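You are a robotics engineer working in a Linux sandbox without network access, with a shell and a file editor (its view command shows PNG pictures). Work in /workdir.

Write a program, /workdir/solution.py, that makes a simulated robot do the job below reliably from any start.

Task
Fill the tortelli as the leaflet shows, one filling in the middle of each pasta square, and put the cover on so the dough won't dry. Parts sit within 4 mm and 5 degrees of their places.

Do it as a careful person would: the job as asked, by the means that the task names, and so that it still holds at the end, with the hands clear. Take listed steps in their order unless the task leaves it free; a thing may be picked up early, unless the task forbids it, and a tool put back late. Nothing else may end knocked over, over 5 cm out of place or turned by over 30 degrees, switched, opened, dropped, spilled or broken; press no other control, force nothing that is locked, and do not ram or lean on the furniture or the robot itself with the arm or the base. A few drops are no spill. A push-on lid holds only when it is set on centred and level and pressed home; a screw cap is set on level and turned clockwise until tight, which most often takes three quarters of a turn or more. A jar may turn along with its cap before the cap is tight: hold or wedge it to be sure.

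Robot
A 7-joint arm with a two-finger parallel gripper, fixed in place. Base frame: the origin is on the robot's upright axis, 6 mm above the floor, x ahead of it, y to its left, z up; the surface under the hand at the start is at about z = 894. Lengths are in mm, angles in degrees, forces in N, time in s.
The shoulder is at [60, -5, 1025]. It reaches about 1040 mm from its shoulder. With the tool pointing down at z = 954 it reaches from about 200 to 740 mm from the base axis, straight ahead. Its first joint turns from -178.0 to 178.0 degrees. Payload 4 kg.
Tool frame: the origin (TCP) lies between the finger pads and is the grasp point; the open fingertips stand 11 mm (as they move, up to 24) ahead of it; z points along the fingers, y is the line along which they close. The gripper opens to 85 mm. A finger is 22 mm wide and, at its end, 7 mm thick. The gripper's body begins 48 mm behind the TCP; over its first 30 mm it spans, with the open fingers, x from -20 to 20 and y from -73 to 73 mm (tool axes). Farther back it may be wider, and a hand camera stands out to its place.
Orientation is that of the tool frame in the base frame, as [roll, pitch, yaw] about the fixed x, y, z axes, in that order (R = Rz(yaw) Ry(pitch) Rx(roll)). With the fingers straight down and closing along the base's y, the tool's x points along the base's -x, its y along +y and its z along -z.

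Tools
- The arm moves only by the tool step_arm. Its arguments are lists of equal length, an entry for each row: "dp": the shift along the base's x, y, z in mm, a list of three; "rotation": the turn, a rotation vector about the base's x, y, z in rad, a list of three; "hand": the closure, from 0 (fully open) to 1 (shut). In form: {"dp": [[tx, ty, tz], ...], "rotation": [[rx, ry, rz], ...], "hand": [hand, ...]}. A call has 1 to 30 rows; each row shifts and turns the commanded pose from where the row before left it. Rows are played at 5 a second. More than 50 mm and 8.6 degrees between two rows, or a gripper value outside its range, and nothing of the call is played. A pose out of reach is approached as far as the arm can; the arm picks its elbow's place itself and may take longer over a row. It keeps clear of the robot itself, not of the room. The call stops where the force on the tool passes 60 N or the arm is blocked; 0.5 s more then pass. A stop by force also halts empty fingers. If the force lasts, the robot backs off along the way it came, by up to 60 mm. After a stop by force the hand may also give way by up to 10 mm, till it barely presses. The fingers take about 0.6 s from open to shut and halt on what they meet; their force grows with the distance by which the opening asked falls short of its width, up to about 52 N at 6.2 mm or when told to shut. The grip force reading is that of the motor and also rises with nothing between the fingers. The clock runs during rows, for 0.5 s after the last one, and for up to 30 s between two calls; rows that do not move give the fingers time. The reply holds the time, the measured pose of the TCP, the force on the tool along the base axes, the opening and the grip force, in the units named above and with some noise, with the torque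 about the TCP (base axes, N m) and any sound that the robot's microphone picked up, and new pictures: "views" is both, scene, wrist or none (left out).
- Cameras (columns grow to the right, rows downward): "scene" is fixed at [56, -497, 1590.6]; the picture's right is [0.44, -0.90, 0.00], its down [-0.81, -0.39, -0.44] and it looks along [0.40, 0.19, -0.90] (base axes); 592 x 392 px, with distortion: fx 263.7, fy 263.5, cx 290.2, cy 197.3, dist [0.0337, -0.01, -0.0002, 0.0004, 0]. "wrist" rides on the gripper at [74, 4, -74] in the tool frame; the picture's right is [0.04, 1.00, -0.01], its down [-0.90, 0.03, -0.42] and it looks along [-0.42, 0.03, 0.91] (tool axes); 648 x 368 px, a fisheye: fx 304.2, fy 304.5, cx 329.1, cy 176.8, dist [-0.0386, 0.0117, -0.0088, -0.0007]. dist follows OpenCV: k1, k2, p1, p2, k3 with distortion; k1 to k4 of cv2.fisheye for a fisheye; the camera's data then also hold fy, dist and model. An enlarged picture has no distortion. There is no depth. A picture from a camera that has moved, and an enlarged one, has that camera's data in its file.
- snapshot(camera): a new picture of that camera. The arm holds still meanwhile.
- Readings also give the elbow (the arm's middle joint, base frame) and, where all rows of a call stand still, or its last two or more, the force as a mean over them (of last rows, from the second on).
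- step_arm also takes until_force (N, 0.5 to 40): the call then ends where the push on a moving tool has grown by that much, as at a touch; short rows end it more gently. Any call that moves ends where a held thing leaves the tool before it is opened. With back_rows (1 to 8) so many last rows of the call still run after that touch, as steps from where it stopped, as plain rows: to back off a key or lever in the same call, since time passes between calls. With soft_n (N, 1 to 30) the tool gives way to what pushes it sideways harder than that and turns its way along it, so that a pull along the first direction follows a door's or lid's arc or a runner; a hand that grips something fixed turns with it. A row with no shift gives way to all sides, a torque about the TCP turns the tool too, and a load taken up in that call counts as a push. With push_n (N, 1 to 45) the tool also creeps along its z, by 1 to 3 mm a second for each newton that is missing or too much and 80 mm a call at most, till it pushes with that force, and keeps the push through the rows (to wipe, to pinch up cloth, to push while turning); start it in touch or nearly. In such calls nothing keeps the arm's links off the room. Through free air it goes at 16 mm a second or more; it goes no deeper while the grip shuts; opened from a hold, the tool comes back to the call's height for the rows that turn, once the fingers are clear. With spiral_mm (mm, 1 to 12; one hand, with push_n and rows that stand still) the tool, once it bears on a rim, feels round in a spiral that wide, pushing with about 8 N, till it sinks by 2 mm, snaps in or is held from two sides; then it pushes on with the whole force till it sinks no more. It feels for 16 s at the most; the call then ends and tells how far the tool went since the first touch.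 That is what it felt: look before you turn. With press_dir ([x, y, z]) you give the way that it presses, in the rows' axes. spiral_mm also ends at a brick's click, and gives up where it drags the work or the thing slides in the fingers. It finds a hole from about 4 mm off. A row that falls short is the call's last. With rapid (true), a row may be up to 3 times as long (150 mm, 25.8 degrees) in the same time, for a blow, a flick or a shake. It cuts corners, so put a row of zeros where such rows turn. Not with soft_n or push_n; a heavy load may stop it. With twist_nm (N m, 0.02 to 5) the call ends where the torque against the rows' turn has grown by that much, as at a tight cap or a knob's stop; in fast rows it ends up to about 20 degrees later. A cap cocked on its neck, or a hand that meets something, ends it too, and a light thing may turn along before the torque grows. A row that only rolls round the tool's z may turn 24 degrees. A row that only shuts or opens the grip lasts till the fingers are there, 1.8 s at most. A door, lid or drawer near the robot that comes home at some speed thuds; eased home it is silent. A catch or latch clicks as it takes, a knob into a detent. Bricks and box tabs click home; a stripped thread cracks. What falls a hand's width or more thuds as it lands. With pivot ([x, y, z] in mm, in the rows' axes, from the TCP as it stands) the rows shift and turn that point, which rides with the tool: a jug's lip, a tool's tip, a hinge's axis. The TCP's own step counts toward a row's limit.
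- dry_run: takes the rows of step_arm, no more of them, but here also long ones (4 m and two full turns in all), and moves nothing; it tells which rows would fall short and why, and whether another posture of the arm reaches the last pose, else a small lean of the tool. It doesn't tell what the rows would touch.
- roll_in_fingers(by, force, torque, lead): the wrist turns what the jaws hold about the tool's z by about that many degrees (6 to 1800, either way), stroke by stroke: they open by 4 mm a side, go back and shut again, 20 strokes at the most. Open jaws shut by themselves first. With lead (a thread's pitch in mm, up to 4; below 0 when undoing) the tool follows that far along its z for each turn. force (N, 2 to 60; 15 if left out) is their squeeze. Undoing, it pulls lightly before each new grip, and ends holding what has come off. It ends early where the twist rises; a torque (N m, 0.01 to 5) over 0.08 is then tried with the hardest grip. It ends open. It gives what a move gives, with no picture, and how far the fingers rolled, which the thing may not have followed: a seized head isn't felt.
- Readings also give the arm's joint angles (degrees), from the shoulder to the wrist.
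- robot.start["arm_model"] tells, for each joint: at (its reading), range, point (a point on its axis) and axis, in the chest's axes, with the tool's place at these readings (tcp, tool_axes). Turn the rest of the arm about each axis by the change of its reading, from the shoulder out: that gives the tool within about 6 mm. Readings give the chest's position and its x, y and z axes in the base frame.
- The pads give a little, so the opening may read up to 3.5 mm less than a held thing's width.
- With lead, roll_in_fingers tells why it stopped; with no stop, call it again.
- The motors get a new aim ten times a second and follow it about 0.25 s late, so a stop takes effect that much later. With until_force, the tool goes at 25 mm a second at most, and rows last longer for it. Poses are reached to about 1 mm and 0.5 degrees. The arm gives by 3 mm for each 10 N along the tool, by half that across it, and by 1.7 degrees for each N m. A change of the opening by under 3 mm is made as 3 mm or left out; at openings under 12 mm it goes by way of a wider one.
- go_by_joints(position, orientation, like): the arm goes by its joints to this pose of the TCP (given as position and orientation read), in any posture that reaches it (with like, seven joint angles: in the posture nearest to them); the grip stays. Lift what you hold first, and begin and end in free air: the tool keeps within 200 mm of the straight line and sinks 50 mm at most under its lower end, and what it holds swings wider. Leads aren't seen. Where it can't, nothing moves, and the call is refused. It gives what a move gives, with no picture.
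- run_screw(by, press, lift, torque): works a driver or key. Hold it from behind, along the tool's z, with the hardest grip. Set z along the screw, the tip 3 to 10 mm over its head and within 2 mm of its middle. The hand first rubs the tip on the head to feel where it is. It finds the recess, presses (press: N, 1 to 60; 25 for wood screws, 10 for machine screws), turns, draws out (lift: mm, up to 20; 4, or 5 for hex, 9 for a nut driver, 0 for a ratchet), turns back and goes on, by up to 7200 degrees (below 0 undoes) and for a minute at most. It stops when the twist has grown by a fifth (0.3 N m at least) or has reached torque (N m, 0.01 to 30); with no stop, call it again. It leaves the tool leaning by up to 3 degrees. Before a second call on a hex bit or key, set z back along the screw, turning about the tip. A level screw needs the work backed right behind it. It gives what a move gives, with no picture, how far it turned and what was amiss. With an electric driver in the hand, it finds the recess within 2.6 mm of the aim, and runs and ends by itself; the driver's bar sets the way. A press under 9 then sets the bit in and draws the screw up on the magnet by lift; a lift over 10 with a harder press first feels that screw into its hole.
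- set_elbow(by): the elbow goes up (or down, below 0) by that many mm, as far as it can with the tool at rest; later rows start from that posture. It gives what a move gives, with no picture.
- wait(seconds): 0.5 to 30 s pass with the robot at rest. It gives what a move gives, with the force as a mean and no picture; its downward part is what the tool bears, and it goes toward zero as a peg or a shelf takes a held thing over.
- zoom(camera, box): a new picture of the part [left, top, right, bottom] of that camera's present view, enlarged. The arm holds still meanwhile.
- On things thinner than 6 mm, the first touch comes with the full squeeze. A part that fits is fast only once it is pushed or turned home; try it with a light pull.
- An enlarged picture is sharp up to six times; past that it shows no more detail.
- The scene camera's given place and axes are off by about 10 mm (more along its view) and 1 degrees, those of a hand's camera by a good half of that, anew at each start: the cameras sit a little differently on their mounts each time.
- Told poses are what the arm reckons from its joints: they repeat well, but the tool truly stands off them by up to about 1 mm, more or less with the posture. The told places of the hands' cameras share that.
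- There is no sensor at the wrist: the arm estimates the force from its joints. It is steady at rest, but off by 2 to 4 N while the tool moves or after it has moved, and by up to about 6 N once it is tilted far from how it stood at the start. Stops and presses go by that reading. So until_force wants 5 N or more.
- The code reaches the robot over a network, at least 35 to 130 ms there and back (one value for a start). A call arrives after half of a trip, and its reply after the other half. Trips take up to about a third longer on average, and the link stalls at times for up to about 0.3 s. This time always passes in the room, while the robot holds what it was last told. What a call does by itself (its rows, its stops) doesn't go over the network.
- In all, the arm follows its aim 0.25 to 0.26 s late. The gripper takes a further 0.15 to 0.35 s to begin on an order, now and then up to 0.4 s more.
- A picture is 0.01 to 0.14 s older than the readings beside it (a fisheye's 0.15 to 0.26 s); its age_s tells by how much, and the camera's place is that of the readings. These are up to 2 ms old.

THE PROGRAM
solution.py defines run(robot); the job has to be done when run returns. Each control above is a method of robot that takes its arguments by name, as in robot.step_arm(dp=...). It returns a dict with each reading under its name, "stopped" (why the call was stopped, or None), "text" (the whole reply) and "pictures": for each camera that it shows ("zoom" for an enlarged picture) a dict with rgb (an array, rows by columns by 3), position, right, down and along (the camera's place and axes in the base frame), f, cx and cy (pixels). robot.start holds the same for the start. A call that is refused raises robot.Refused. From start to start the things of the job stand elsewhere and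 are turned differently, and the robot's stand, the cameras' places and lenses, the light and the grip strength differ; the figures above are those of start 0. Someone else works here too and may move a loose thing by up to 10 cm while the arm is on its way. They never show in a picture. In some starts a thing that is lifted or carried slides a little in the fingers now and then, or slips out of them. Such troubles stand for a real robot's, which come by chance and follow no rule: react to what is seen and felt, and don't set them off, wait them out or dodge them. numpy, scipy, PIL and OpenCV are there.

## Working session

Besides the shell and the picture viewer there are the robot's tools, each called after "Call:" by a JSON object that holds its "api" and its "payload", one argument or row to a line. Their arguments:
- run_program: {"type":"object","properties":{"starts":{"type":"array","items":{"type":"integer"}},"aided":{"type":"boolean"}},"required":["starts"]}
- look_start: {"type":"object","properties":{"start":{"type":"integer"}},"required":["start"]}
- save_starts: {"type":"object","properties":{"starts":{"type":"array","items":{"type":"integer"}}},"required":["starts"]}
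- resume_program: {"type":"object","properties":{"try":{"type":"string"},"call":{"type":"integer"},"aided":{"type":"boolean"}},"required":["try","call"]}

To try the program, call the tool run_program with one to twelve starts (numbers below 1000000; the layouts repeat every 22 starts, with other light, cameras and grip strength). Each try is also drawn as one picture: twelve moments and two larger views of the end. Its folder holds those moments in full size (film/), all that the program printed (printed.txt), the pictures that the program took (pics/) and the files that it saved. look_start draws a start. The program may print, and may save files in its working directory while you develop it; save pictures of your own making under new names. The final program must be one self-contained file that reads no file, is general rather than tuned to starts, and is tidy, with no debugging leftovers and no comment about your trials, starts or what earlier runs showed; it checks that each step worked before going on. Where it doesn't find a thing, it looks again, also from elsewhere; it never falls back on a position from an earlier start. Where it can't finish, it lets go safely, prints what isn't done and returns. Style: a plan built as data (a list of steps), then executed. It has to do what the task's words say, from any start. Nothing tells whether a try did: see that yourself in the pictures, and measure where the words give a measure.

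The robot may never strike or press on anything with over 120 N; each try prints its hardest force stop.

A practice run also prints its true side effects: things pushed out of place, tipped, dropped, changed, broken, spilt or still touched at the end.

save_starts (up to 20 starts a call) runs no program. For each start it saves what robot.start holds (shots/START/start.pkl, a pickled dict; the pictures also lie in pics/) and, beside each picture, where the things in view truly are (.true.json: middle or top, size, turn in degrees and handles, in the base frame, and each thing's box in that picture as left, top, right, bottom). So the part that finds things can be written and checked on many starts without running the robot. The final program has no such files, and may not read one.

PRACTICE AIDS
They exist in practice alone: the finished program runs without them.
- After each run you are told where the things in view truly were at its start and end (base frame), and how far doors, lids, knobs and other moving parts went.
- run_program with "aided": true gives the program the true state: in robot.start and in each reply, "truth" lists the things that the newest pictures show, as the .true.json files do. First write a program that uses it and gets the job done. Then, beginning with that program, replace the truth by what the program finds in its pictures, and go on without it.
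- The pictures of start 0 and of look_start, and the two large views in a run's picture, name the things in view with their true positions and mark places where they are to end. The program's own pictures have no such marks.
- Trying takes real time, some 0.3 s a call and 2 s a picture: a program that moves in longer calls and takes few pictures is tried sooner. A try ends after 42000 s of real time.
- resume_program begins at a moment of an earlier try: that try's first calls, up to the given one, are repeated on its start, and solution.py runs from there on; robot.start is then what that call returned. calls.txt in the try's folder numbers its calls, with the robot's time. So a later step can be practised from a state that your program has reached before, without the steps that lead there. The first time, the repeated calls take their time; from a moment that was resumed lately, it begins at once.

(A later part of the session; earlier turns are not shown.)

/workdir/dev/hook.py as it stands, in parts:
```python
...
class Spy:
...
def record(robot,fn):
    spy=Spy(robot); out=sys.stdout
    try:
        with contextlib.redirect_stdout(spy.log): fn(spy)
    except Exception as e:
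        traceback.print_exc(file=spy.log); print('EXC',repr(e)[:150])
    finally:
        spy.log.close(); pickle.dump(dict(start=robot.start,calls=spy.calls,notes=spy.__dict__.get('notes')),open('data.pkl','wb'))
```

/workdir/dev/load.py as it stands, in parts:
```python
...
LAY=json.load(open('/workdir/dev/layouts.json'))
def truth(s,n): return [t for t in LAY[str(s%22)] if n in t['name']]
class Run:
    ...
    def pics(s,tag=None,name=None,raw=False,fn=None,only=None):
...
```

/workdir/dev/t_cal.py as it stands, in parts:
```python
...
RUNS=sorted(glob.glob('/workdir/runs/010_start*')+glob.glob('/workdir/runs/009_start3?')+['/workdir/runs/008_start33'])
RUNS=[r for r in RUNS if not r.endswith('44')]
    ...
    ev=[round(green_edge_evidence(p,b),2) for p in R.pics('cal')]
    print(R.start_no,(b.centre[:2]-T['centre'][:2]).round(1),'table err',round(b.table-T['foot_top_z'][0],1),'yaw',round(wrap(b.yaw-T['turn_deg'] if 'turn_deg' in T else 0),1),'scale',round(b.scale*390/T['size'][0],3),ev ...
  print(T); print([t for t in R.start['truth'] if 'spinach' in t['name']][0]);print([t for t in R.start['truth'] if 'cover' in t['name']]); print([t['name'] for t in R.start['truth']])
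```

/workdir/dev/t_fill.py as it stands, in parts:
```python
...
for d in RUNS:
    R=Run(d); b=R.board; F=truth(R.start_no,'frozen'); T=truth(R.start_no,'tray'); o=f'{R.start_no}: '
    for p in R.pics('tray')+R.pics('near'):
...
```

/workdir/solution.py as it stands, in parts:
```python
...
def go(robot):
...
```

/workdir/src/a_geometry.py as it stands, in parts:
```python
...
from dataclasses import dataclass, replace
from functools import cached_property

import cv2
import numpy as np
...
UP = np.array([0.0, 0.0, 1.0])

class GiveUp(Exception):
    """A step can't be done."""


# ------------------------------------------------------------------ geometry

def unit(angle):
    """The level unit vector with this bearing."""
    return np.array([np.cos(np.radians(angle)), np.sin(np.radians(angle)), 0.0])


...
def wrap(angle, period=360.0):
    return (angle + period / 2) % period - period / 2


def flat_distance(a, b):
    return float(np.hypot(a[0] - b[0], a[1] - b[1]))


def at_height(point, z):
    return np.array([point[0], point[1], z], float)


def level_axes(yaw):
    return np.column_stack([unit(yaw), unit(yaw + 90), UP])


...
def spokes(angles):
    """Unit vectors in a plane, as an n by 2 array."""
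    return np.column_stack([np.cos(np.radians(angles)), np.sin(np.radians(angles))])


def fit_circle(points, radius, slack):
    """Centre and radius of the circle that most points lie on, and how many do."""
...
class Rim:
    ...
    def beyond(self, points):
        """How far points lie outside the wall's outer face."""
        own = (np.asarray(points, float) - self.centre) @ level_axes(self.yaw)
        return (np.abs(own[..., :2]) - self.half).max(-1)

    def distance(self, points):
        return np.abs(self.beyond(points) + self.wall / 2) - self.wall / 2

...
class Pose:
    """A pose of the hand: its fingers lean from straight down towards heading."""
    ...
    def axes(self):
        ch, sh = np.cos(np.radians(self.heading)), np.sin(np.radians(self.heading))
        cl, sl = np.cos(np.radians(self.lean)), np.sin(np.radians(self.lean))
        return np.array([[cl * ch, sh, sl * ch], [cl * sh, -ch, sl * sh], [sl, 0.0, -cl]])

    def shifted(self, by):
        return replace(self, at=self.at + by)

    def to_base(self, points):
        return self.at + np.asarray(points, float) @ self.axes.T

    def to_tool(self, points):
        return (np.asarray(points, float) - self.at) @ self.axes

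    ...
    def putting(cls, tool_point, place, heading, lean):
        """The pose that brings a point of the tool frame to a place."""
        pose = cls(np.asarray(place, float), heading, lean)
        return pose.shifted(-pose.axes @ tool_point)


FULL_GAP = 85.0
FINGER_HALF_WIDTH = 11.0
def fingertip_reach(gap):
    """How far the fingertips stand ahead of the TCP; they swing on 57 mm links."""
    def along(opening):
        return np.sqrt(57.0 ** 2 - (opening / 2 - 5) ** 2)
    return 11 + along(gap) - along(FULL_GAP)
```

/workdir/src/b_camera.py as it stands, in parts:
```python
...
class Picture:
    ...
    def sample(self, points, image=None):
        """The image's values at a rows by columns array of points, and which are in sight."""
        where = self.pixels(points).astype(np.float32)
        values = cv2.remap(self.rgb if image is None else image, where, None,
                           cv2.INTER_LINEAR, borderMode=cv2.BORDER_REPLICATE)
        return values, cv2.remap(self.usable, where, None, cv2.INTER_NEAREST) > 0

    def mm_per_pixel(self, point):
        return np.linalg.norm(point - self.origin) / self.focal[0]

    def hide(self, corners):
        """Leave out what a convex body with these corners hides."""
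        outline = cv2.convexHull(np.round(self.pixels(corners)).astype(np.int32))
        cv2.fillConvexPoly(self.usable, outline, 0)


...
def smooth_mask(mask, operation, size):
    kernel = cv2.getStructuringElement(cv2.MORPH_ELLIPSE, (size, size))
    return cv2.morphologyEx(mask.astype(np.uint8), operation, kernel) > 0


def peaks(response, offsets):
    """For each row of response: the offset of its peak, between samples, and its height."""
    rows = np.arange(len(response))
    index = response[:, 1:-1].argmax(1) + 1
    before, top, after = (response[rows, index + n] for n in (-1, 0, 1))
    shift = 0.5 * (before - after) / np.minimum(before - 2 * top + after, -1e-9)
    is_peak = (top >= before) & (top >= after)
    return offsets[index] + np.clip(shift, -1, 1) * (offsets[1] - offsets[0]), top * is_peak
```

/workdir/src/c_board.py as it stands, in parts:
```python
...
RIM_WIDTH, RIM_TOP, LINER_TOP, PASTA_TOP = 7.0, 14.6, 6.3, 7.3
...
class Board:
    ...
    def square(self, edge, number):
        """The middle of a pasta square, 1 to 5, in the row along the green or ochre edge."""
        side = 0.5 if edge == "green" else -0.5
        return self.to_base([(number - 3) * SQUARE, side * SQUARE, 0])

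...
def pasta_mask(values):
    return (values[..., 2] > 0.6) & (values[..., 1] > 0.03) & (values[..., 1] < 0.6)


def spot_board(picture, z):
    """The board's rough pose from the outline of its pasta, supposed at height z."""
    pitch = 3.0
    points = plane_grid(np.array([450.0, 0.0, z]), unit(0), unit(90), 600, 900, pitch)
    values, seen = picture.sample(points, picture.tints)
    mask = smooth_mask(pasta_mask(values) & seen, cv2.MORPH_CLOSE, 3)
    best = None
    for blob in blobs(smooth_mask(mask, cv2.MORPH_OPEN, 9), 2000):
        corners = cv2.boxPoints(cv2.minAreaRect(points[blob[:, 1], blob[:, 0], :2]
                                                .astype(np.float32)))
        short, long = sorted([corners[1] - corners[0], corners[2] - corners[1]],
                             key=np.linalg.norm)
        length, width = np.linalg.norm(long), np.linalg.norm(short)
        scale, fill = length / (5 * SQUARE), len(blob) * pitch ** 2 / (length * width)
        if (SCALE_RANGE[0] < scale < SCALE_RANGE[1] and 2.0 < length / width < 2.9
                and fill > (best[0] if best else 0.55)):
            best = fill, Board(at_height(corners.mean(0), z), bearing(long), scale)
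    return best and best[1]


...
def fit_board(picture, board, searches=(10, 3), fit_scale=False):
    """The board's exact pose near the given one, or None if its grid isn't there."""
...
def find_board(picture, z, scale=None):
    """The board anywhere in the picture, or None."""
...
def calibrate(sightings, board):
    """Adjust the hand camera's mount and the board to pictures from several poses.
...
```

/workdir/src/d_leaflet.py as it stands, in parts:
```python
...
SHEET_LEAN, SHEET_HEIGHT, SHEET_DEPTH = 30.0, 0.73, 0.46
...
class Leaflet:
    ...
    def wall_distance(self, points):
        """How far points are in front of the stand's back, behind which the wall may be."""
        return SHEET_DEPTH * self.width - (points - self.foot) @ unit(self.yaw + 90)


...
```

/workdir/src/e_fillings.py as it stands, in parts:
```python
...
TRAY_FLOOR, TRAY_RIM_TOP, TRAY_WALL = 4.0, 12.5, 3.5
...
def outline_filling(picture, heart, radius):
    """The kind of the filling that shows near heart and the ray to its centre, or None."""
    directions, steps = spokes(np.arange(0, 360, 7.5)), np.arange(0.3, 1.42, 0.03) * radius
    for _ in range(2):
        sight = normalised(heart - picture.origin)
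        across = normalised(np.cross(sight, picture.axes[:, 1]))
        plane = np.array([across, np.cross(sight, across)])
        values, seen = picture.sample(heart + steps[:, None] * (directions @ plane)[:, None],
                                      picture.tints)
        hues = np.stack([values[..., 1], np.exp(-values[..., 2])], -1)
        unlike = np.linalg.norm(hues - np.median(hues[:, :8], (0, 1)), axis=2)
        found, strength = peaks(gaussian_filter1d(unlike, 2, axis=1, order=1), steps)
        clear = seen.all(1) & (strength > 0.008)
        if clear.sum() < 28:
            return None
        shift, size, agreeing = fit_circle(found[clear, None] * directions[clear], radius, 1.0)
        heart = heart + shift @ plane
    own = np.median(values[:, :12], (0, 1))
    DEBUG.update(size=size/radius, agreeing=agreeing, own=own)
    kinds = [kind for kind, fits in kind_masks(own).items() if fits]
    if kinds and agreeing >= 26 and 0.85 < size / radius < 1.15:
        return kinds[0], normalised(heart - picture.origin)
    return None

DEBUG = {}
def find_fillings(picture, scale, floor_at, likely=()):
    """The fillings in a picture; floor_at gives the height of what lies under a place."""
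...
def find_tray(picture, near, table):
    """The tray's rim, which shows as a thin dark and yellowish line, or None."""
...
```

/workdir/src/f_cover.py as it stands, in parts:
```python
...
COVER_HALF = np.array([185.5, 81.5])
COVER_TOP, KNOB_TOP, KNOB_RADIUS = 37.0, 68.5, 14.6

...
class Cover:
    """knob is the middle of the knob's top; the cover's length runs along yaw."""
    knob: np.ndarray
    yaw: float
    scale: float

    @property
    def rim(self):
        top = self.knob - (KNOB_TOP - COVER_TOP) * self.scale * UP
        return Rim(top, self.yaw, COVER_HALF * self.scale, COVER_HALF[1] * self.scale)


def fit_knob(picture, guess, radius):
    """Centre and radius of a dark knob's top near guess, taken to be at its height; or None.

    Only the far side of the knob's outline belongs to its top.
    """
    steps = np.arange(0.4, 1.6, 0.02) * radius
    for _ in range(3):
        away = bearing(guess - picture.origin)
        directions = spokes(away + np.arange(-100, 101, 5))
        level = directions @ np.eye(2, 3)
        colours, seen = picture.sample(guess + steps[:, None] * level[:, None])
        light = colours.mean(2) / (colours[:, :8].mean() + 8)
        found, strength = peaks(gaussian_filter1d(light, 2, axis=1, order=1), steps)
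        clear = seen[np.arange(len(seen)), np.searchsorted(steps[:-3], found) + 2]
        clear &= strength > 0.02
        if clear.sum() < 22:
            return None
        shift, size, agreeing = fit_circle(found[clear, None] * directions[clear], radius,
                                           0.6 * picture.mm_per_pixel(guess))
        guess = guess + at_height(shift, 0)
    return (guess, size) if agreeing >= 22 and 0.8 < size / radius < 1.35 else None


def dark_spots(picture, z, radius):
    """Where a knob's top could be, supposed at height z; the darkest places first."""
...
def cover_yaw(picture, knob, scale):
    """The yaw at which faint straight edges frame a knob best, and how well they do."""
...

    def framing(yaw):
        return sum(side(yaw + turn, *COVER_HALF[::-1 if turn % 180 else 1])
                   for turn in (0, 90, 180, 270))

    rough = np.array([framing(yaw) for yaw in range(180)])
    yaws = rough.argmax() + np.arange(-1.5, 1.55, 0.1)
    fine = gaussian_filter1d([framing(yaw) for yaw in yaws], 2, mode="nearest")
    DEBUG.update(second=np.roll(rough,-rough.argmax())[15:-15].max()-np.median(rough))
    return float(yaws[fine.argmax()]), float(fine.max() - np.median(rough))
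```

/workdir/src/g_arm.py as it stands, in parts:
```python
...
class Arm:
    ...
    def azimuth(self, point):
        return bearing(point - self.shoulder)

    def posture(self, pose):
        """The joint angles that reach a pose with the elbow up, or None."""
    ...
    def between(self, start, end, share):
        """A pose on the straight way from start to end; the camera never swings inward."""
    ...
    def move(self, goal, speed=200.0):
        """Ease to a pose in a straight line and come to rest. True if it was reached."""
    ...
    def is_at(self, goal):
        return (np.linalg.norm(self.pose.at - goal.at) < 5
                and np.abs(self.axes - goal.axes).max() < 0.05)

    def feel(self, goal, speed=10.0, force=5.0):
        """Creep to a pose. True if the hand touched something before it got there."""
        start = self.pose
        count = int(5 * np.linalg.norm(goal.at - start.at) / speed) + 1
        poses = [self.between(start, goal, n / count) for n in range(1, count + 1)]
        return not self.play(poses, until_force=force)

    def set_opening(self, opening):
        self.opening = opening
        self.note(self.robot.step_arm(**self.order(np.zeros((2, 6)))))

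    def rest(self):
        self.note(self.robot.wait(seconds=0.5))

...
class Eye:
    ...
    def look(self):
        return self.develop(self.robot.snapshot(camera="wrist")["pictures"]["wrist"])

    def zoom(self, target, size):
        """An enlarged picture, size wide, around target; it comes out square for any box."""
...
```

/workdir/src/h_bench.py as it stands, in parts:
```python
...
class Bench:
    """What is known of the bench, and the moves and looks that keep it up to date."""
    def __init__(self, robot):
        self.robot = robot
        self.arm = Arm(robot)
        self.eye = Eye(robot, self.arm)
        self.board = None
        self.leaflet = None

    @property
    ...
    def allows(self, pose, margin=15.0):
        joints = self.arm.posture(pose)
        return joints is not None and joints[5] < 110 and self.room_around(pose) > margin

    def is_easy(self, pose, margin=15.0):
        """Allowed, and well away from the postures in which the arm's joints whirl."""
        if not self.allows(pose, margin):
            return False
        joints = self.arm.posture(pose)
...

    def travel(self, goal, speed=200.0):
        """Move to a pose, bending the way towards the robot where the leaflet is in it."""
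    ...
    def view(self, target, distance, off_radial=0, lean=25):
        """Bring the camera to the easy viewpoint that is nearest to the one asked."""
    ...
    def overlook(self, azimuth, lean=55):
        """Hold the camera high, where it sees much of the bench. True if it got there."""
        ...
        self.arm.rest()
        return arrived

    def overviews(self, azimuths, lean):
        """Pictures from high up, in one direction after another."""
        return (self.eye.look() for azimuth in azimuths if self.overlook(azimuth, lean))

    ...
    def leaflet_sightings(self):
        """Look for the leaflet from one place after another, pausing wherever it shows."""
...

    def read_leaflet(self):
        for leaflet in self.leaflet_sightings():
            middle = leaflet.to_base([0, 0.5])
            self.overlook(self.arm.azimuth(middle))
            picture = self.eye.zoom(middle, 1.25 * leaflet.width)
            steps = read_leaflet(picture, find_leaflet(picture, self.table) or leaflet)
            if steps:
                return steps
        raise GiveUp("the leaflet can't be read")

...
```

```bash
cd /workdir && python - <<'E'
p='src/f_cover.py'; s=open(p).read()
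s=s.replace("37.0, 68.5, 14.6","37.0, 68.3, 14.22")
s=s.replace("    DEBUG.update(second=np.roll(rough,-rough.argmax())[15:-15].max()-np.median(rough))\n","")
s=s.rstrip()+'''


def find_cover(picture, z, scale, near=None):
    """The cover, looked for with its knob's top at about height z, or None.

    The knob's size in the picture tells its distance.
    """
    radius, best = KNOB_RADIUS * scale, None
    spots = dark_spots(picture, z, radius)[:12]
    for spot in spots if near is None else [near] + spots:
        knob = fit_knob(picture, spot, radius)
        if knob and (best is None or flat_distance(knob[0], best[1].knob) > 2 * radius):
            top = picture.origin + (knob[0] - picture.origin) * radius / knob[1]
            yaw, framing = cover_yaw(picture, top, scale)
            DEBUG.setdefault('framing', []).append(round(framing, 1))
            if framing > (best[0] if best else 4.0):
                best = framing, Cover(top, yaw, scale)
    return best and best[1]


'''
open(p,'w').write(s)

p='src/c_board.py'; s=open(p).read()
s=s.replace('''    mask = smooth_mask(pasta_mask(values) & seen, cv2.MORPH_CLOSE, 3)
''','''    mask = without_holes(smooth_mask(pasta_mask(values) & seen, cv2.MORPH_CLOSE, 3))
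''')
open(p,'w').write(s)
p='src/b_camera.py'; s=open(p).read()
s=s.replace('''def peaks(''','''def without_holes(mask):
    mask = mask.astype(np.uint8)
    outlines, _ = cv2.findContours(mask, cv2.RETR_EXTERNAL, cv2.CHAIN_APPROX_SIMPLE)
    return cv2.drawContours(mask, outlines, -1, 1, cv2.FILLED) > 0


def peaks(''')
open(p,'w').write(s)
p='src/d_leaflet.py'; s=open(p).read()
s=s.replace('''    def distance(self, points):''','''    @property
    def sheet(self):
        return self.to_base(list(itertools.product(np.linspace(-0.51, 0.51, 9),
                                                   np.linspace(-0.01, SHEET_HEIGHT, 7))))

    def distance(self, points):''')
open(p,'w').write(s)
p='src/e_fillings.py'; s=open(p).read()
s=s.replace("fit_circle(found[clear, None] * directions[clear], radius, 1.0)","fit_circle(found[clear, None] * directions[clear], radius,\n                                           max(1.0, picture.mm_per_pixel(heart)))")
open(p,'w').write(s)

p='src/g_arm.py'; s=open(p).read()
s=s.replace('''    def rest(self):''','''    def rise(self, by):
        return self.move(self.pose.shifted(by * UP), 150)

    def holds(self):
        return self.gap > max(self.opening + 1.2, 12)

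    def rest(self):''')
open(p,'w').write(s)

p='src/h_bench.py'; s=open(p).read()
s=s.replace('''        self.board = None
        self.leaflet = None
''','''        self.board = self.leaflet = self.tray = None
        self.fillings = []
''')
s=s.replace('''    def read_leaflet(self):''','''    def locate_leaflet(self):
        next(self.leaflet_sightings(), None)

    def read_leaflet(self):''')
s=s.rstrip()+'''

    def past_leaflet(self, picture):
        picture.hide(self.leaflet.sheet)
        return picture

    def floor_at(self, point):
        if self.board.rim.beyond(point) < 0:
            return self.board.centre[2]
        if self.tray and self.tray.beyond(point) < 0:
            return self.table + TRAY_FLOOR
        return self.table

    def sweep(self, lean):
        """Pictures of the whole bench from high up, beginning where the hand is."""
        ahead, here = self.arm.azimuth(self.board.centre), self.arm.azimuth(self.arm.pose.at)
        azimuths = sorted(ahead + np.arange(-75, 76, 25),
                          key=lambda azimuth: abs(azimuth - ahead) + abs(azimuth - here) / 10)
        return map(self.past_leaflet,
                   self.overviews([azimuth for azimuth in azimuths if abs(azimuth) < 100], lean))

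    def track_board(self, picture):
        """Update the board from a picture. False if it isn't about where it was."""
        board = fit_board(picture, self.board)
        self.board = board or self.board
        return board is not None

    def relocate_board(self):
        self.view(self.board.centre, 330)
        for picture in itertools.chain([self.eye.zoom(self.board.centre, 620)], self.sweep(25)):
            board = find_board(picture, self.board.centre[2], self.board.scale)
            if board:
                self.board = board
                return self.note_fillings(picture)
        raise GiveUp("the board is nowhere to be seen")

    def note_fillings(self, picture, likely=()):
        """Update the list of fillings from a picture, and return those that it shows."""
        found = find_fillings(picture, self.board.scale, self.floor_at,
                              [*likely, *(filling.foot for filling in self.fillings)])

        def is_outdated(foot):
            ring = foot + 25 * spokes(np.arange(0, 360, 30)) @ np.eye(2, 3)
            steep = flat_distance(foot, picture.origin) < 0.7 * (picture.origin[2] - foot[2])
            return (steep and picture.sample(ring[None])[1].all()
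                    or any(flat_distance(foot, other.foot) < 22 for other in found))

        self.fillings = found + [old for old in self.fillings if not is_outdated(old.foot)]
        return found

    def survey(self, place):
        """Look down on a place and note the board, the tray and the fillings there."""
        self.view(place, 300)
        picture = self.past_leaflet(self.eye.zoom(place, 480))
        if self.board.rim.beyond(place) < 0:
            if not self.track_board(picture):
                return self.relocate_board()
        else:
            self.tray = find_tray(picture, place, self.table) or self.tray
        return self.note_fillings(picture)


'''
open(p,'w').write(s)
E
cat > src/i_filler.py <<'E'
# ------------------------------------------------------- filling the squares

FILLING_WIDTH = 31.1
FILLING_HOVER, TIP_CLEARANCE, FINGER_ROOM = 45.0, 2.5, 1.5
PLACED_WITHIN, STILL_WITHIN = 1.8, 3.0


@dataclass
class Grasp:
    """How to take a filling; slide is the way it has to be drawn off a rim first."""
    filling: Filling
    heading: float
    lean: float
    slide: float
    cost: float


class Filler:
    """Brings fillings to the middles of the pasta squares."""

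    def __init__(self, bench):
        self.bench, self.arm, self.eye = bench, bench.arm, bench.eye
        self.width = FILLING_WIDTH * bench.board.scale
        self.wide, self.tight = self.width + 6.5, self.width - 5
        self.failed = []

    def grasp_pose(self, foot, heading, lean):
        """The pose in which the pads' lowest corners reach down beside a filling."""
        corner = foot + TIP_CLEARANCE * UP - np.interp(lean, (5, 15), (11, 6.5)) * unit(heading)
        return Pose.putting([-FINGER_HALF_WIDTH, 0, fingertip_reach(self.tight)], corner,
                            heading, lean)

    def strain(self, pose):
        """How awkward it is to come down to a pose; infinite if that can't be done."""
        poses = pose, pose.shifted(FILLING_HOVER * UP)
        if not all(map(self.bench.allows, poses)):
            return np.inf
        return (0.1 * abs(wrap(pose.heading - self.arm.azimuth(pose.at)))
                + 15 * sum(not self.bench.is_easy(pose) for pose in poses))

    def easiest_heading(self, foot, lean):
        """The strain and the heading with which a filling is best set down at foot."""
        return min((self.strain(self.grasp_pose(foot, heading, lean)), heading)
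                   for heading in self.arm.azimuth(foot) + np.arange(-90, 91, 10))

    def finger_room(self, pose, others):
        """The least distance from the closing fingers to the rims and to other fillings."""
        across = np.linspace(self.width / 2, self.wide / 2 + 7.5, 5)
        points = pose.to_base(list(itertools.product(
            np.linspace(-1, 1, 7) * FINGER_HALF_WIDTH, [*across, *-across],
            fingertip_reach(self.wide) - np.array([0, 8]))))
        room = [np.hypot(*(points - foot)[:, :2].T) - self.width / 2
                + 0.6 * np.maximum(points[:, 2] - foot[2] - 11, 0) for foot in others]
        room += [np.maximum(rim.distance(points), points[:, 2] - rim.centre[2])
                 for rim in (self.bench.board.rim, self.bench.tray) if rim]
        return float(np.min(room))

    def over_rim(self, foot):
        """The place above a foot at which a grasp stays clear of the nearest rim's top."""
        rim = min(filter(None, (self.bench.board.rim, self.bench.tray)),
                  key=lambda rim: rim.distance(foot))
        return at_height(foot, rim.centre[2] + 2.0 - TIP_CLEARANCE)

    def best_grasp(self, filling, lean_costs):
        """The roomiest and easiest way to take a filling, or None if it is out of reach."""
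        foot, tray = filling.foot, self.bench.tray
        others = [other.foot for other in self.bench.fillings
                  if other is not filling and flat_distance(other.foot, foot) < 80]
        failed = [grasp for grasp in self.failed if flat_distance(grasp.filling.foot, foot) < 4]

        def room_after(slide, heading, lean):
            end = foot + slide * unit(heading + 90)
            room = self.finger_room(self.grasp_pose(end, heading, lean), others)
            if slide:
                above = self.grasp_pose(self.over_rim(foot) + 2 * UP, heading, lean)
                room = min(room, self.finger_room(above, others),
                           *(flat_distance(end, other) - self.width for other in others))
            return room

        options = []
        for heading, lean in itertools.product(self.arm.azimuth(foot) + np.arange(-95, 96, 5),
                                               lean_costs):
            pose = self.grasp_pose(foot, heading, lean)
            overhang = max(0, tray.beyond(pose.to_base(self.eye.mount.origin))) if tray else 0
            repeats = sum(abs(wrap(grasp.heading - heading, 180)) < 20 for grasp in failed)
            cost = self.strain(pose) + lean_costs[lean] + 0.08 * overhang + 30 * repeats
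            options += [Grasp(filling, heading, lean, slide, cost + 45 * bool(slide) + abs(slide))
                        for slide in (0, 10, -10, 16, -16)]
        best = None
        for grasp in sorted(options, key=lambda grasp: grasp.cost):
            if grasp.cost >= (best.cost if best else np.inf):
                break
            room = room_after(grasp.slide, grasp.heading, grasp.lean)
            grasp.cost += 7 * max(0, 3.5 - room) + 40 * max(0, FINGER_ROOM - room)
            if best is None or grasp.cost < best.cost:
                best = grasp
        return best

    def nearest(self, fillings, place, within):
        near = [filling for filling in fillings if flat_distance(filling.foot, place) < within]
        return min(near, key=lambda filling: flat_distance(filling.foot, place), default=None)

    def candidates(self, kind, edge, number):
        """The known fillings that may go to a square: the one on it, else strays, else any."""
        bench = self.bench
        free = [filling for filling in bench.fillings if filling.kind == kind]
        placed = {n: self.nearest(free, bench.board.square(edge, n), 25) for n in range(1, 6)}
        if placed[number]:
            return [placed[number]]
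        free = [filling for filling in free if filling not in placed.values()]
        in_the_way = self.nearest(free, bench.board.square(edge, number), 48)
        strays = [filling for filling in free if bench.tray and bench.tray.beyond(filling.foot) > 0]
        return [in_the_way] if in_the_way else strays or free

    def search(self, *square):
        """Look over the bench until a filling for a square shows, then take a closer look."""
        bench = self.bench
        for picture in itertools.chain(bench.sweep(25), bench.sweep(42), bench.sweep(10)):
            found = bench.note_fillings(picture)
            wanted = self.candidates(*square)
            if wanted:
                group = [filling.foot for filling in {*found, *wanted}
                         if flat_distance(filling.foot, wanted[0].foot) < 300
                         and (bench.board.rim.beyond(filling.foot) > 0 or filling is wanted[0])]
                bench.survey((np.min(group, 0) + np.max(group, 0)) / 2)
                if self.candidates(*square):
                    return
        raise GiveUp("no filling of that kind is to be seen")

    def choose(self, kind, edge, number):
        """The grasp of the filling that is best taken next; far ones go first."""
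        if not self.candidates(kind, edge, number):
            self.search(kind, edge, number)
        target = self.bench.board.square(edge, number)
        lean_costs = {lean: self.easiest_heading(target, lean)[0] + 0.4 * lean
                      for lean in range(0, 51, 5)}
        grasps = [self.best_grasp(filling, lean_costs)
                  for filling in self.candidates(kind, edge, number)]
        if not any(grasps):
            raise GiveUp("the filling or its square is out of reach")
        return min(filter(None, grasps), key=lambda grasp: grasp.cost
                   - 0.1 * flat_distance(grasp.filling.foot, self.arm.shoulder))

    def look_at(self, kind, place, within):
        """The filling that a new picture shows near a place, or None."""
        picture = self.eye.look()
        if self.bench.board.rim.beyond(place) < 0 and not self.bench.track_board(picture):
            return None
        found = self.bench.note_fillings(picture, [place])
        return self.nearest([filling for filling in found if filling.kind == kind], place, within)

    def approach(self, grasp):
        """Hover over a filling and measure it anew. False if it is no longer there."""
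        kind, foot = grasp.filling.kind, grasp.filling.foot
        self.arm.opening = self.wide
        hover = self.grasp_pose(foot + FILLING_HOVER * UP, grasp.heading, grasp.lean)
        if not self.bench.travel(hover):
            self.failed.append(grasp)
            self.bench.back_off()
            return False
        grasp.filling = self.look_at(kind, foot, 4.5)
        if grasp.filling is None:
            tray = self.bench.tray
            self.bench.survey(tray.centre if tray and tray.beyond(foot) < 0 else foot)
        return grasp.filling is not None

    def straddle(self, pose):
        """Lower the open fingers round a filling. False if they land on something."""
        self.arm.move(pose.shifted(18 * UP), 120)
        self.arm.feel(pose, 25, 7)
        return self.arm.pose.at[2] - pose.at[2] < 3.5

    def draw_off_rim(self, grasp):
        """Slide a filling, held by its top, to where the fingers fit beside it."""
        pose = self.grasp_pose(self.over_rim(grasp.filling.foot), grasp.heading, grasp.lean)
        if self.straddle(pose):
            self.arm.set_opening(self.width - 9)
            self.arm.feel(self.arm.pose.shifted(grasp.slide * unit(grasp.heading + 90)), 20, 8)
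            self.arm.set_opening(self.wide)
        self.failed.append(grasp)
        self.arm.rise(FILLING_HOVER - 8)
        self.look_at(grasp.filling.kind, grasp.filling.foot, 25)

    def pick(self, grasp):
        """Grip and lift a filling. Returns where its foot is in the tool frame, or None."""
        foot = grasp.filling.foot
        if self.straddle(self.grasp_pose(foot, grasp.heading, grasp.lean)):
            self.arm.set_opening(self.tight)
        in_hand = self.arm.pose.to_tool(foot) * [1, 0, 1]
        if self.arm.opening == self.tight and self.arm.holds():
            self.bench.fillings.remove(grasp.filling)
        else:
            in_hand = None
            self.failed.append(grasp)
            self.arm.set_opening(self.wide)
        self.arm.rise(FILLING_HOVER)
        return in_hand

    def carry(self, in_hand, lean, edge, number):
        """Bring the held filling over a square. Returns the pose that sets it down, or None."""
        bench = self.bench
        for _ in range(4):
            heading = self.easiest_heading(bench.board.square(edge, number), lean)[1]
            hover = Pose.putting(in_hand, bench.board.square(edge, number) + FILLING_HOVER * UP,
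                                 heading, lean)
            arrived = self.arm.holds() and bench.travel(hover)
            if not self.arm.holds():
                return None
            if arrived:
                picture = self.eye.look()
                body = itertools.product((-16, 16), (-16, 16), (0, 12))
                picture.hide(self.arm.pose.to_base(in_hand) + list(body) @ level_axes(heading).T)
                if bench.track_board(picture):
                    return Pose.putting(in_hand, bench.board.square(edge, number), heading, lean)
                bench.relocate_board()
        raise GiveUp("the square can't be reached")

    def set_down(self, pose):
        """Lower the held filling onto the pasta, without pressing it in, and let go."""
        self.arm.move(pose.shifted(9 * UP), 120)
        if self.arm.holds():
            self.arm.feel(pose, 12, 6)
        self.arm.set_opening(self.wide)
        self.arm.rise(pose.at[2] + FILLING_HOVER - self.arm.pose.at[2])

    def is_centred(self, filling, edge, number):
        return bool(filling) and flat_distance(
            filling.foot, self.bench.board.square(edge, number)) < PLACED_WITHIN

    def fill(self, kind, edge, number):
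        """One go at a square. True if its filling is then seen in its middle."""
        grasp = self.choose(kind, edge, number)
        print('GRASP', kind, edge, number, grasp.filling.foot.round(1), round(grasp.heading - self.arm.azimuth(grasp.filling.foot)), grasp.lean, grasp.slide, round(grasp.cost))  # DEBUG
        if not self.approach(grasp):
            return False
        if self.is_centred(grasp.filling, edge, number):
            return True
        if grasp.slide:
            self.draw_off_rim(grasp)
            return False
        in_hand = self.pick(grasp)
        if in_hand is None:
            return False
        pose = self.carry(in_hand, grasp.lean, edge, number)
        if pose is None:
            self.arm.opening = self.wide
            self.bench.survey(at_height(self.arm.pose.at, self.bench.table))
            return False
        self.set_down(pose)
        filling = self.look_at(kind, self.bench.board.square(edge, number), 30)
        print('PLACED', filling and (filling.foot - self.bench.board.square(edge, number)).round(1))  # DEBUG
        if filling is None:
            self.bench.survey(self.bench.board.centre)
        return self.is_centred(filling, edge, number)

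    def misfilled(self, squares):
        """Look over the whole board. Returns the squares that aren't filled as they should be."""
        found = self.bench.survey(self.bench.board.centre)
        return [(kind, edge, number) for kind, edge, number in squares if not self.nearest(
            [filling for filling in found if filling.kind == kind],
            self.bench.board.square(edge, number), STILL_WITHIN)]


E
cat > src/j_coverer.py <<'E'
# ------------------------------------------------------ putting the cover on

PAD_MIDDLE, KNOB_GRIP_DEPTH = np.array([0.0, 0.0, 10.0]), 7.0
KNOB_HOVER, COVER_LIFT, RIM_LIFT = 55.0, 50.0, 16.0
SEATED_WITHIN = 2.2


class Coverer:
    """Carries the cover by its knob and seats it between the board's rims."""

    def __init__(self, bench):
        self.bench, self.arm, self.eye = bench, bench.arm, bench.eye
        self.scale = bench.board.scale
        self.cover = self.parking = None
        self.failed = []

    @property
    def seat(self):
        """The cover as it is to end."""
        board = self.bench.board
        return Cover(board.to_base([0, 0, LINER_TOP + KNOB_TOP - PASTA_TOP]), board.yaw, self.scale)

    def misfit(self, cover):
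        """How far the cover's walls are from their seat, at the most."""
        return float(self.seat.rim.beyond(cover.rim.outline()).max())

    def is_seated(self, cover):
        return self.misfit(cover) < SEATED_WITHIN and cover.knob[2] < self.seat.knob[2] + 4.5

    def sight(self, picture, near=None):
        """The cover in a picture, told by those of its edges that show beside the board."""
        rim = self.bench.board.rim
        outline = replace(rim, half=rim.half + 1).outline(8)
        picture.hide(np.vstack([outline, outline - RIM_TOP * UP]))
        z = self.bench.table + KNOB_TOP * self.scale if near is None else near[2]
        return find_cover(self.bench.past_leaflet(picture), z, self.scale, near)

    def look_at(self, knob):
        """Measure the cover near a place, and the board too if it is underneath."""
        picture = self.eye.zoom(knob, 400)
        over_board = self.bench.board.rim.beyond(knob) < -40
        board_seen = over_board and self.bench.track_board(picture)
        cover = self.sight(picture, knob)
        print('COVER', cover and (cover.knob.round(1), round(cover.yaw, 1), (cover.knob - knob).round(1), round(self.misfit(cover), 1)), board_seen, DEBUG.pop('framing', None))  # DEBUG
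        return cover, board_seen

    def locate(self):
        """Search the bench for the cover and confirm it from nearer by."""
        self.arm.set_opening(FULL_GAP)
        self.bench.back_off()
        self.bench.locate_leaflet()
        for picture in itertools.chain(self.bench.sweep(50), self.bench.sweep(30)):
            cover = self.sight(picture)
            if cover:
                self.bench.view(cover.knob, 240, lean=30)
                cover = self.look_at(cover.knob)[0]
            if cover:
                return cover
        raise GiveUp("the cover is nowhere to be seen")

    def grasp_pose(self, cover, heading, lean):
        return Pose.putting(PAD_MIDDLE, cover.knob - KNOB_GRIP_DEPTH * UP, heading, lean)

    def route(self, start, end, cover):
        """Poses that take a cover, held at start, to end clear of the leaflet; or None."""
        bench, leaflet = self.bench, self.bench.leaflet
        outline = start.to_tool(cover.rim.outline(8) - COVER_TOP * self.scale * UP)

        def room(pose):
            points = pose.to_base(outline)
            to_robot = np.hypot(*(points - self.arm.shoulder)[:, :2].T) - 110
            return min(leaflet.distance(points).min(), leaflet.wall_distance(points).min(),
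                       to_robot.min())

        def is_free(route):
            poses = (self.arm.between(a, b, share) for a, b in zip([start] + route, route)
                     for share in np.linspace(0.05, 0.95, 16))
            return all(room(pose) > margin and bench.allows(pose, 10) for pose in poses)

        margin = min(30, room(start) - 2, room(end) - 2)
        out = unit(leaflet.yaw - 90)
        for first, last in sorted(itertools.product((0, 40, 80, 130, 190, 260), repeat=2), key=sum):
            route = [pose.shifted(by * out) for pose, by in ((start, first), (end, last)) if by]
            if is_free(route + [end]):
                return route + [end]
        return None

    def choose(self, cover, goal):
        """The heading and lean to take the cover with, and the turn that brings it to goal."""
        bench, turn = self.bench, wrap(goal.yaw - cover.yaw, 180)
        radial = self.arm.azimuth(cover.knob)
        options = []
        for heading, lean, turn in itertools.product(
                radial + np.arange(-90, 91, 5), range(20, 73, 4), (turn, wrap(turn + 180))):
            ends = self.grasp_pose(cover, heading, lean), self.grasp_pose(goal, heading + turn, lean)
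            poses = [pose.shifted(by * UP) for by in (COVER_LIFT, 0, KNOB_HOVER) for pose in ends]
            off_radial = np.array([heading - radial, heading + turn - self.arm.azimuth(goal.knob)])
            if abs(off_radial[1]) < 110 and all(map(bench.allows, poses)):
                cost = (abs(lean - 28) + (off_radial ** 2).sum() / 200
                        + 10 * sum(not bench.is_easy(pose) for pose in poses)
                        + 40 * sum(abs(heading - other[0]) < 12 and abs(lean - other[1]) < 6
                                   for other in self.failed))
                options.append((cost, heading, lean, turn, poses[:2]))
        lifted = replace(cover, knob=cover.knob + COVER_LIFT * UP)
        for _, heading, lean, turn, ends in sorted(options, key=lambda option: option[0])[:60]:
            if self.route(*ends, lifted):
                return heading, lean, turn
        raise GiveUp("the arm can't carry the cover from where it lies")

    def pick(self, goal):
        """Grip the cover's knob. Returns the turn that is to bring it to goal, or None."""
        expected = self.cover
        heading, lean, turn = self.choose(expected, goal)
        print('KNOB', round(heading - self.arm.azimuth(expected.knob)), lean, round(turn))  # DEBUG
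        self.arm.opening = FULL_GAP
        if not self.bench.travel(self.grasp_pose(expected, heading, lean).shifted(KNOB_HOVER * UP)):
            self.failed.append((heading, lean))
            self.bench.back_off()
            return None
        self.cover = cover = self.look_at(expected.knob)[0]
        if (cover is None or flat_distance(cover.knob, expected.knob) > 8
                or abs(wrap(cover.yaw - expected.yaw, 180)) > 4):
            return None
        pose = self.grasp_pose(cover, heading, lean)
        self.arm.move(pose.shifted(28 * UP), 120)
        self.arm.opening = 55
        self.arm.feel(pose, 25, 8)
        if self.arm.is_at(pose):
            self.arm.set_opening(0)
        if self.arm.opening == 0 and self.arm.holds():
            return turn
        self.failed.append((heading, lean))
        self.release()
        return None

    def carry(self, goal, turn):
        """Lift the gripped cover and bring it over goal. False if it was lost on the way."""
        arm = self.arm
        knob = arm.pose.to_tool(self.cover.knob) * [1, 0, 1]
        skew = self.cover.yaw - arm.pose.heading
        heading = arm.pose.heading + turn + wrap(goal.yaw - self.cover.yaw - turn, 180)
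        end = Pose.putting(knob, goal.knob + COVER_LIFT * UP, heading, arm.pose.lean)
        arm.move(arm.pose.shifted(COVER_LIFT * UP), 80)
        for _ in range(3):
            self.cover = Cover(arm.pose.to_base(knob), arm.pose.heading + skew, self.scale)
            if not arm.holds() or arm.is_at(end):
                return arm.holds()
            for pose in self.route(arm.pose, end, self.cover) or []:
                if not arm.move(pose, 130):
                    break
        raise GiveUp("the cover can't be carried to its place")

    def lower_into_seat(self):
        """Line the held cover up with the board by sight and lower it until it bears."""
        arm = self.arm
        for lift in (RIM_LIFT, RIM_LIFT, RIM_LIFT):
            cover, board_seen = self.look_at(self.cover.knob)
            if not (board_seen and arm.holds()):
                return False
            cover = cover or self.cover
            knob = arm.pose.to_tool(cover.knob)
            pose = Pose.putting(knob, self.seat.knob, arm.pose.heading
                                + wrap(self.seat.yaw - cover.yaw, 180), arm.pose.lean)
            if self.misfit(cover) < 1.5 and arm.pose.at[2] - pose.at[2] < lift + 8:
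                break
            arm.move(replace(pose, at=at_height(pose.at, arm.pose.at[2])), 60)
            arm.feel(pose.shifted(lift * UP), 25, 8)
            self.cover = replace(self.seat, knob=arm.pose.to_base(knob))
        arm.feel(pose.shifted(-4 * UP), 10, 6)
        print('DOWN', (arm.pose.at - pose.at).round(1))  # DEBUG
        return True

    def release(self):
        self.arm.set_opening(55)
        self.arm.opening = FULL_GAP
        self.arm.rise(KNOB_HOVER)

    def clear_board(self):
        """One go at getting the cover off the board. True once it is seen lying beside it."""
        if self.parking is None:
            return True
        self.cover = self.cover or self.locate()
        if self.bench.board.rim.beyond(self.cover.rim.outline(20)).min() > 0:
            return True
        turn = self.pick(self.parking)
        if turn is not None:
            self.park(turn)
        return False

    def park(self, turn):
        if self.carry(self.parking, turn):
            self.arm.feel(self.arm.pose.shifted(-(COVER_LIFT + 5) * UP), 15, 6)
        self.release()
        self.cover = self.look_at(self.parking.knob)[0]

    def put_on(self):
        """One go at covering the board. True if the cover is then seen in its seat."""
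        self.cover = self.cover or self.locate()
        self.parking = self.parking or self.cover
        turn = self.pick(self.seat)
        if turn is None:
            return False
        if not (self.carry(self.seat, turn) and self.lower_into_seat()):
            if self.arm.holds():
                self.park(-turn)
            else:
                self.cover = None
            raise Setback
        self.release()
        self.cover, board_seen = self.look_at(self.seat.knob)
        return bool(self.cover) and board_seen and self.is_seated(self.cover)


E
cat > src/k_plan.py <<'E'
# ------------------------------------------------------------------ the plan

@dataclass
class Step:
    """attempt(*arguments) has one go at the goal and tells whether it was seen to be met."""
    goal: str
    attempt: Callable
    arguments: tuple = ()
    tries_left: int = 14
    done: bool = False
    trouble: str = "it didn't work out"


def make_plan(bench, recipe):
    filler, coverer = Filler(bench), Coverer(bench)
    fills = []
    for kind, edge in recipe:
        far_first = sorted(range(1, 6), key=lambda number: -flat_distance(
            bench.board.square(edge, number), bench.arm.shoulder))
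        fills += [Step(f"a {kind} filling on square {number} along the {edge} edge",
                       filler.fill, (kind, edge, number)) for number in far_first]

    def check_fillings():
        wrong = filler.misfilled([step.arguments for step in fills if step.done])
        for step in fills:
            step.done = step.done and step.arguments not in wrong
        return not wrong

    return [Step("the board uncovered for filling", coverer.clear_board), *fills,
            Step("a last check of the fillings", check_fillings),
            Step("the cover on the board", coverer.put_on)]


def execute(plan, bench):
    """Work on the first open step until none is left; a setback opens the checks again."""
    while step := next((step for step in plan if step.tries_left and not step.done), None):
        step.tries_left -= 1
        try:
            step.done = step.attempt(*step.arguments)
        except Setback:
            for check in plan:
                check.done = check.done and bool(check.arguments)
        except (GiveUp, bench.robot.Refused) as trouble:
            print('TROUBLE', trouble)  # DEBUG
            step.tries_left, step.trouble = step.tries_left // 8, str(trouble)
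            bench.let_go()


def run(robot):
    bench = Bench(robot)
    try:
        bench.board = bench.spot_board()
        bench.locate_leaflet()
        bench.calibrate()
        plan = make_plan(bench, bench.read_leaflet())
    except (GiveUp, robot.Refused) as trouble:
        print(f"Not done: the fillings and the cover ({trouble}).")
        return
    execute(plan, bench)
    bench.let_go()
    for step in plan:
        if not step.done:
            print(f"Not done: {step.goal} ({step.trouble}).")
    if all(step.done for step in plan):
        print("Done: the tortelli are filled and covered.")
E
python - <<'E'
p='/workdir/src/a_geometry.py'; s=open(p).read()
s=s.replace('''class GiveUp(Exception):
    """A step can't be done."""
''','''class GiveUp(Exception):
    """A step can't be done."""


class Setback(Exception):
    """Something has happened that may have undone earlier steps."""
''').replace("from functools import cached_property\n","from functools import cached_property\nfrom typing import Callable\n")
open(p,'w').write(s)
p='/workdir/src/h_bench.py'; s=open(p).read()
s=s.replace('''    def overviews(self''','''    def back_off(self):
        """Draw the hand up and back, and give the arm its usual posture again."""
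        pose = self.arm.pose
        lacking = self.table + 190 - pose.at[2]
        if lacking > 0:
            self.arm.move(pose.shifted(lacking * (UP - at_height(pose.axes[:, 2], 0))))
        self.overlook(self.arm.azimuth(pose.at), 35)

    def let_go(self):
        """Set down whatever is held, and take the open hand away."""
        arm = self.arm
        if arm.holds():
            arm.feel(replace(arm.pose, at=at_height(arm.pose.at, self.table + 20)), 20, 6)
            arm.set_opening(arm.gap + 10)
            arm.rise(50)
        arm.opening = FULL_GAP
        self.back_off()

    def overviews(self''')
open(p,'w').write(s)
E
./build.sh; cd dev; cat > t_plan.py <<'E'
from t_cal import *
import collections
names=collections.defaultdict(list)
for k,l in LAY.items():
    for t in l: names[t['name']].append(t['size'][2])
print({k:(len(v),max(v)) for k,v in names.items()})
for d in RUNS:
    R=Run(d); rob=types.SimpleNamespace(start=R.start); b=Bench(rob); b.board=R.board; b.leaflet=R.leaflet
    F=truth(R.start_no,'frozen'); p=R.pics('tray','zoom')[0]
    b.tray=find_tray(p,np.mean([f['centre'] for f in F],0),b.table); b.note_fillings(p)
    fl=Filler(b); o=f'{R.start_no}:'; t0=time.time()
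    for st in make_plan(b,R.notes['steps'])[1:11]:
        try: g=fl.choose(*st.arguments)
        except GiveUp as e: o+=' FAIL'; continue
        sq=b.board.square(*st.arguments[1:]); s,h=fl.easiest_heading(sq,g.lean)
        o+=f" {g.heading-b.arm.azimuth(g.filling.foot):.0f}/{g.lean}{'S' if g.slide else ''}>{h-b.arm.azimuth(sq):.0f}({g.cost:.0f})"
        g.filling.foot=sq
    t1=time.time()
    c=truth(R.start_no,'cover')[0]; cv=Coverer(b); C=Cover(at_height(c['centre'],c['foot_top_z'][1]),c['yaw'],b.board.scale)
    try:
        h,l,t=cv.choose(C,cv.seat); A=cv.grasp_pose(C,h,l).shifted(50*UP); B=cv.grasp_pose(cv.seat,h+t,l).shifted(50*UP)
        r=cv.route(A,B,replace(C,knob=C.knob+50*UP))
        o+=f"\n    cover {h-b.arm.azimuth(C.knob):.0f}/{l} turn {t:.0f} n{len(r)} {flat_distance(A.at,r[0].at):.0f} q {b.arm.posture(A).round()[[1,3,4,5,6]]} {b.arm.posture(B).round()[[1,3,4,5,6]]}"
    except GiveUp as e: o+=' COVERFAIL'
    print(o,round(t1-t0,1),round(time.time()-t1,1))
E
python t_plan.py
```

```text
{'lined tortelli board': (22, 15.0), 'frozen chickpea filling': (110, 24.0), 'frozen spinach filling': (110, 24.0), 'clear pasta cover': (22, 69.0), 'filling tray': (18, 13.0), 'black top knob': (17, 29.0), 'thumb nut': (14, 17.0), 'wooden cross handle': (7, 17.0), 'tortelli leaflet': (2, 283.0)}
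33: 0/10>0(4) 0/0>0(0) 75/0>0(8) 0/0>0(0) 0/0>0(0) 0/10>0(6) 65/0>0(6) 0/0>0(0) 75/0>0(8) 0/0>0(0)
    cover -5/44 turn -52 n2 40 q [65. 20.  6. 52. -8.] [  35.   78.   47.   72. -106.] 6.3 0.2
34: 40/0>0(4) 0/0>0(0) -80/15>0(14) 0/0>0(0) -5/0S>0(57) 0/5>0(5) 0/0>0(0) -55/0>0(6) 0/0>0(0) 0/0>0(0)
    cover -25/32 turn 79 n2 190 q [ 61.  20.  17.  72. -32.] [ 25.  87. -30.  47.  60.] 6.8 0.4
36: 65/0>0(6) 0/0>0(0) 0/0>0(0) 75/0>0(8) 70/0>0(7) 0/0>0(0) 0/5>0(5) 0/0>0(0) 70/20>0(17) 0/0>0(0)
    cover 0/28 turn 14 n1 378 q [35. 70.  0. 47. -0.] [  5. 114.  19.  37. -37.] 6.3 0.5
26: 0/15>0(8) 0/0>0(0) 0/0>0(0) 0/0>0(0) 0/0>0(0) 0/15>0(6) 0/5>0(2) -45/0>0(4) -70/0>0(7) -35/0>0(6)
    cover 5/32 turn -25 n1 273 q [61. 19. -4. 68.  7.] [ 26.  85.  28.  48. -57.] 6.3 0.3
35: -30/10>0(10) -20/0>0(2) 0/0>0(0) 30/0>0(8) 0/30>60(30) 0/0>0(2) 0/0>0(0) -40/0>0(4) 10/0>0(5) 0/0>0(0)
    cover 5/28 turn -3 n2 80 q [35. 68. -4. 49.  8.] [  5. 112.  22.  41. -45.] 6.6 0.6
37: 10/25>0(11) -60/15>0(12) 0/10>0(4) 0/0>0(0) 60/35>-10(53) 0/20>0(8) 0/10>0(4) 5/0>0(1) 0/0>0(0) -55/0>0(6)
    cover 15/56 turn -64 n2 357 q [ 67.  24. -28.  38.  35.] [  51.   58.   58.   77. -105.] 6.4 0.1
38: 0/15>0(6) -40/5>0(9) -65/0>0(6) -40/0>0(4) -10/0>0(1) 0/10>0(4) 0/0>0(0) 0/0>0(0) 15/0>0(2) -40/0>0(8)
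    cover -5/52 turn 99 n2 130 q [ 65.  24.   9.  39. -11.] [ 53.  51. -50.  93. 110.] 6.3 0.2
39: 25/15>0(11) 0/5>0(2) 5/0>0(0) 10/0>0(1) 25/0>0(2) 0/10>0(4) -25/0>0(6) -20/0>0(5) -65/0>0(6) -70/0S>0(62)
    cover 10/28 turn -17 n1 253 q [59. 22. -6. 72. 13.] [ 28.  81.  16.  47. -35.] 6.5 0.3
40: 0/15>0(7) 0/10>0(6) 70/25>0(18) 40/5>0(8) -20/10>0(6) 0/5>0(2) 0/0>0(0) 0/0>0(0) -85/0>0(8) -40/30>0(28)
    cover -15/56 turn 88 n3 130 q [ 68.  22.  28.  39. -34.] [ 45.  71. -62.  66. 106.] 6.3 0.2
41: 0/10>0(4) 40/0>0(4) 40/30>0(16) 0/0>0(0) -55/20>0(21) 0/10>0(6) -5/0>0(0) 0/0>0(0) 0/0>0(0) -80/0>0(8)
    cover 25/36 turn -48 n1 319 q [ 62.  19. -19.  68.  34.] [ 23.  92.  39.  48. -74.] 6.5 0.3
42: -10/15>0(7) 0/5>0(2) 0/0>0(0) -5/0>0(0) 55/0>0(6) 0/5>0(4) 0/0>0(0) 0/0>0(0) 0/0>0(0) -15/0>0(4)
    cover -15/48 turn 104 n2 190 q [ 62.  29.  21.  45. -29.] [ 47.  58. -48.  84. 106.] 6.5 0.2
43: 0/20>0(8) 0/15>0(6) 0/5>0(2) 0/0>0(0) -95/0>0(10) 0/15>0(9) 0/5>0(5) 0/0>0(0) 90/0>0(9) -60/0>0(6)
    cover -10/52 turn 75 n3 40 q [ 66.  21.  16.  44. -20.] [ 36.  80. -60.  58. 100.] 6.5 0.1
46: 0/20>0(8) 0/15>0(6) 15/10>0(6) 0/5>0(2) 0/0>0(0) 15/10>0(8) 0/5>0(2) 0/0>0(0) 0/0>0(3) 35/0>0(4)
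    cover -10/60 turn 85 n2 40 q [ 70.  21.  23.  33. -27.] [ 49.  65. -63.  76. 110.] 6.3 0.1
51: 0/5>0(5) 0/0>0(0) 0/0>0(0) 0/0>0(0) 0/0>0(4) 0/5>0(2) 0/0>0(0) 0/0>0(0) -10/0>0(1) -50/35>60(26)
    cover 5/64 turn -21 n2 190 q [ 72.  19. -15.  26.  16.] [  21.  127.  119.   43. -149.] 6.6 0.1
```

```bash
cd /workdir && cat > solution.py <<'E'
import sys; sys.path.insert(0,'/workdir/dev')
import sol,hook
def run(robot): hook.record(robot,sol.run)
E
python - <<'E'
p='/workdir/dev/hook.py'; s=open(p).read()
s=s.replace("    spy=Spy(robot); out=sys.stdout\n","""    spy=Spy(robot); out=sys.stdout
    import sol
    orig=sol.make_plan
    def mp(b,steps):
        spy.notes=dict(shift=b.eye.shift,turn=b.eye.turn,board=dict(vars(b.board)),leaflet=dict(vars(b.leaflet)),steps=steps); return orig(b,steps)
    sol.make_plan=mp
""")
s=s.replace("        spy.log.close();","        sol.make_plan=orig; spy.log.close();")
open(p,'w').write(s)
E
cp solution.py dev/devsolution.py
```

```text
(no output)
```

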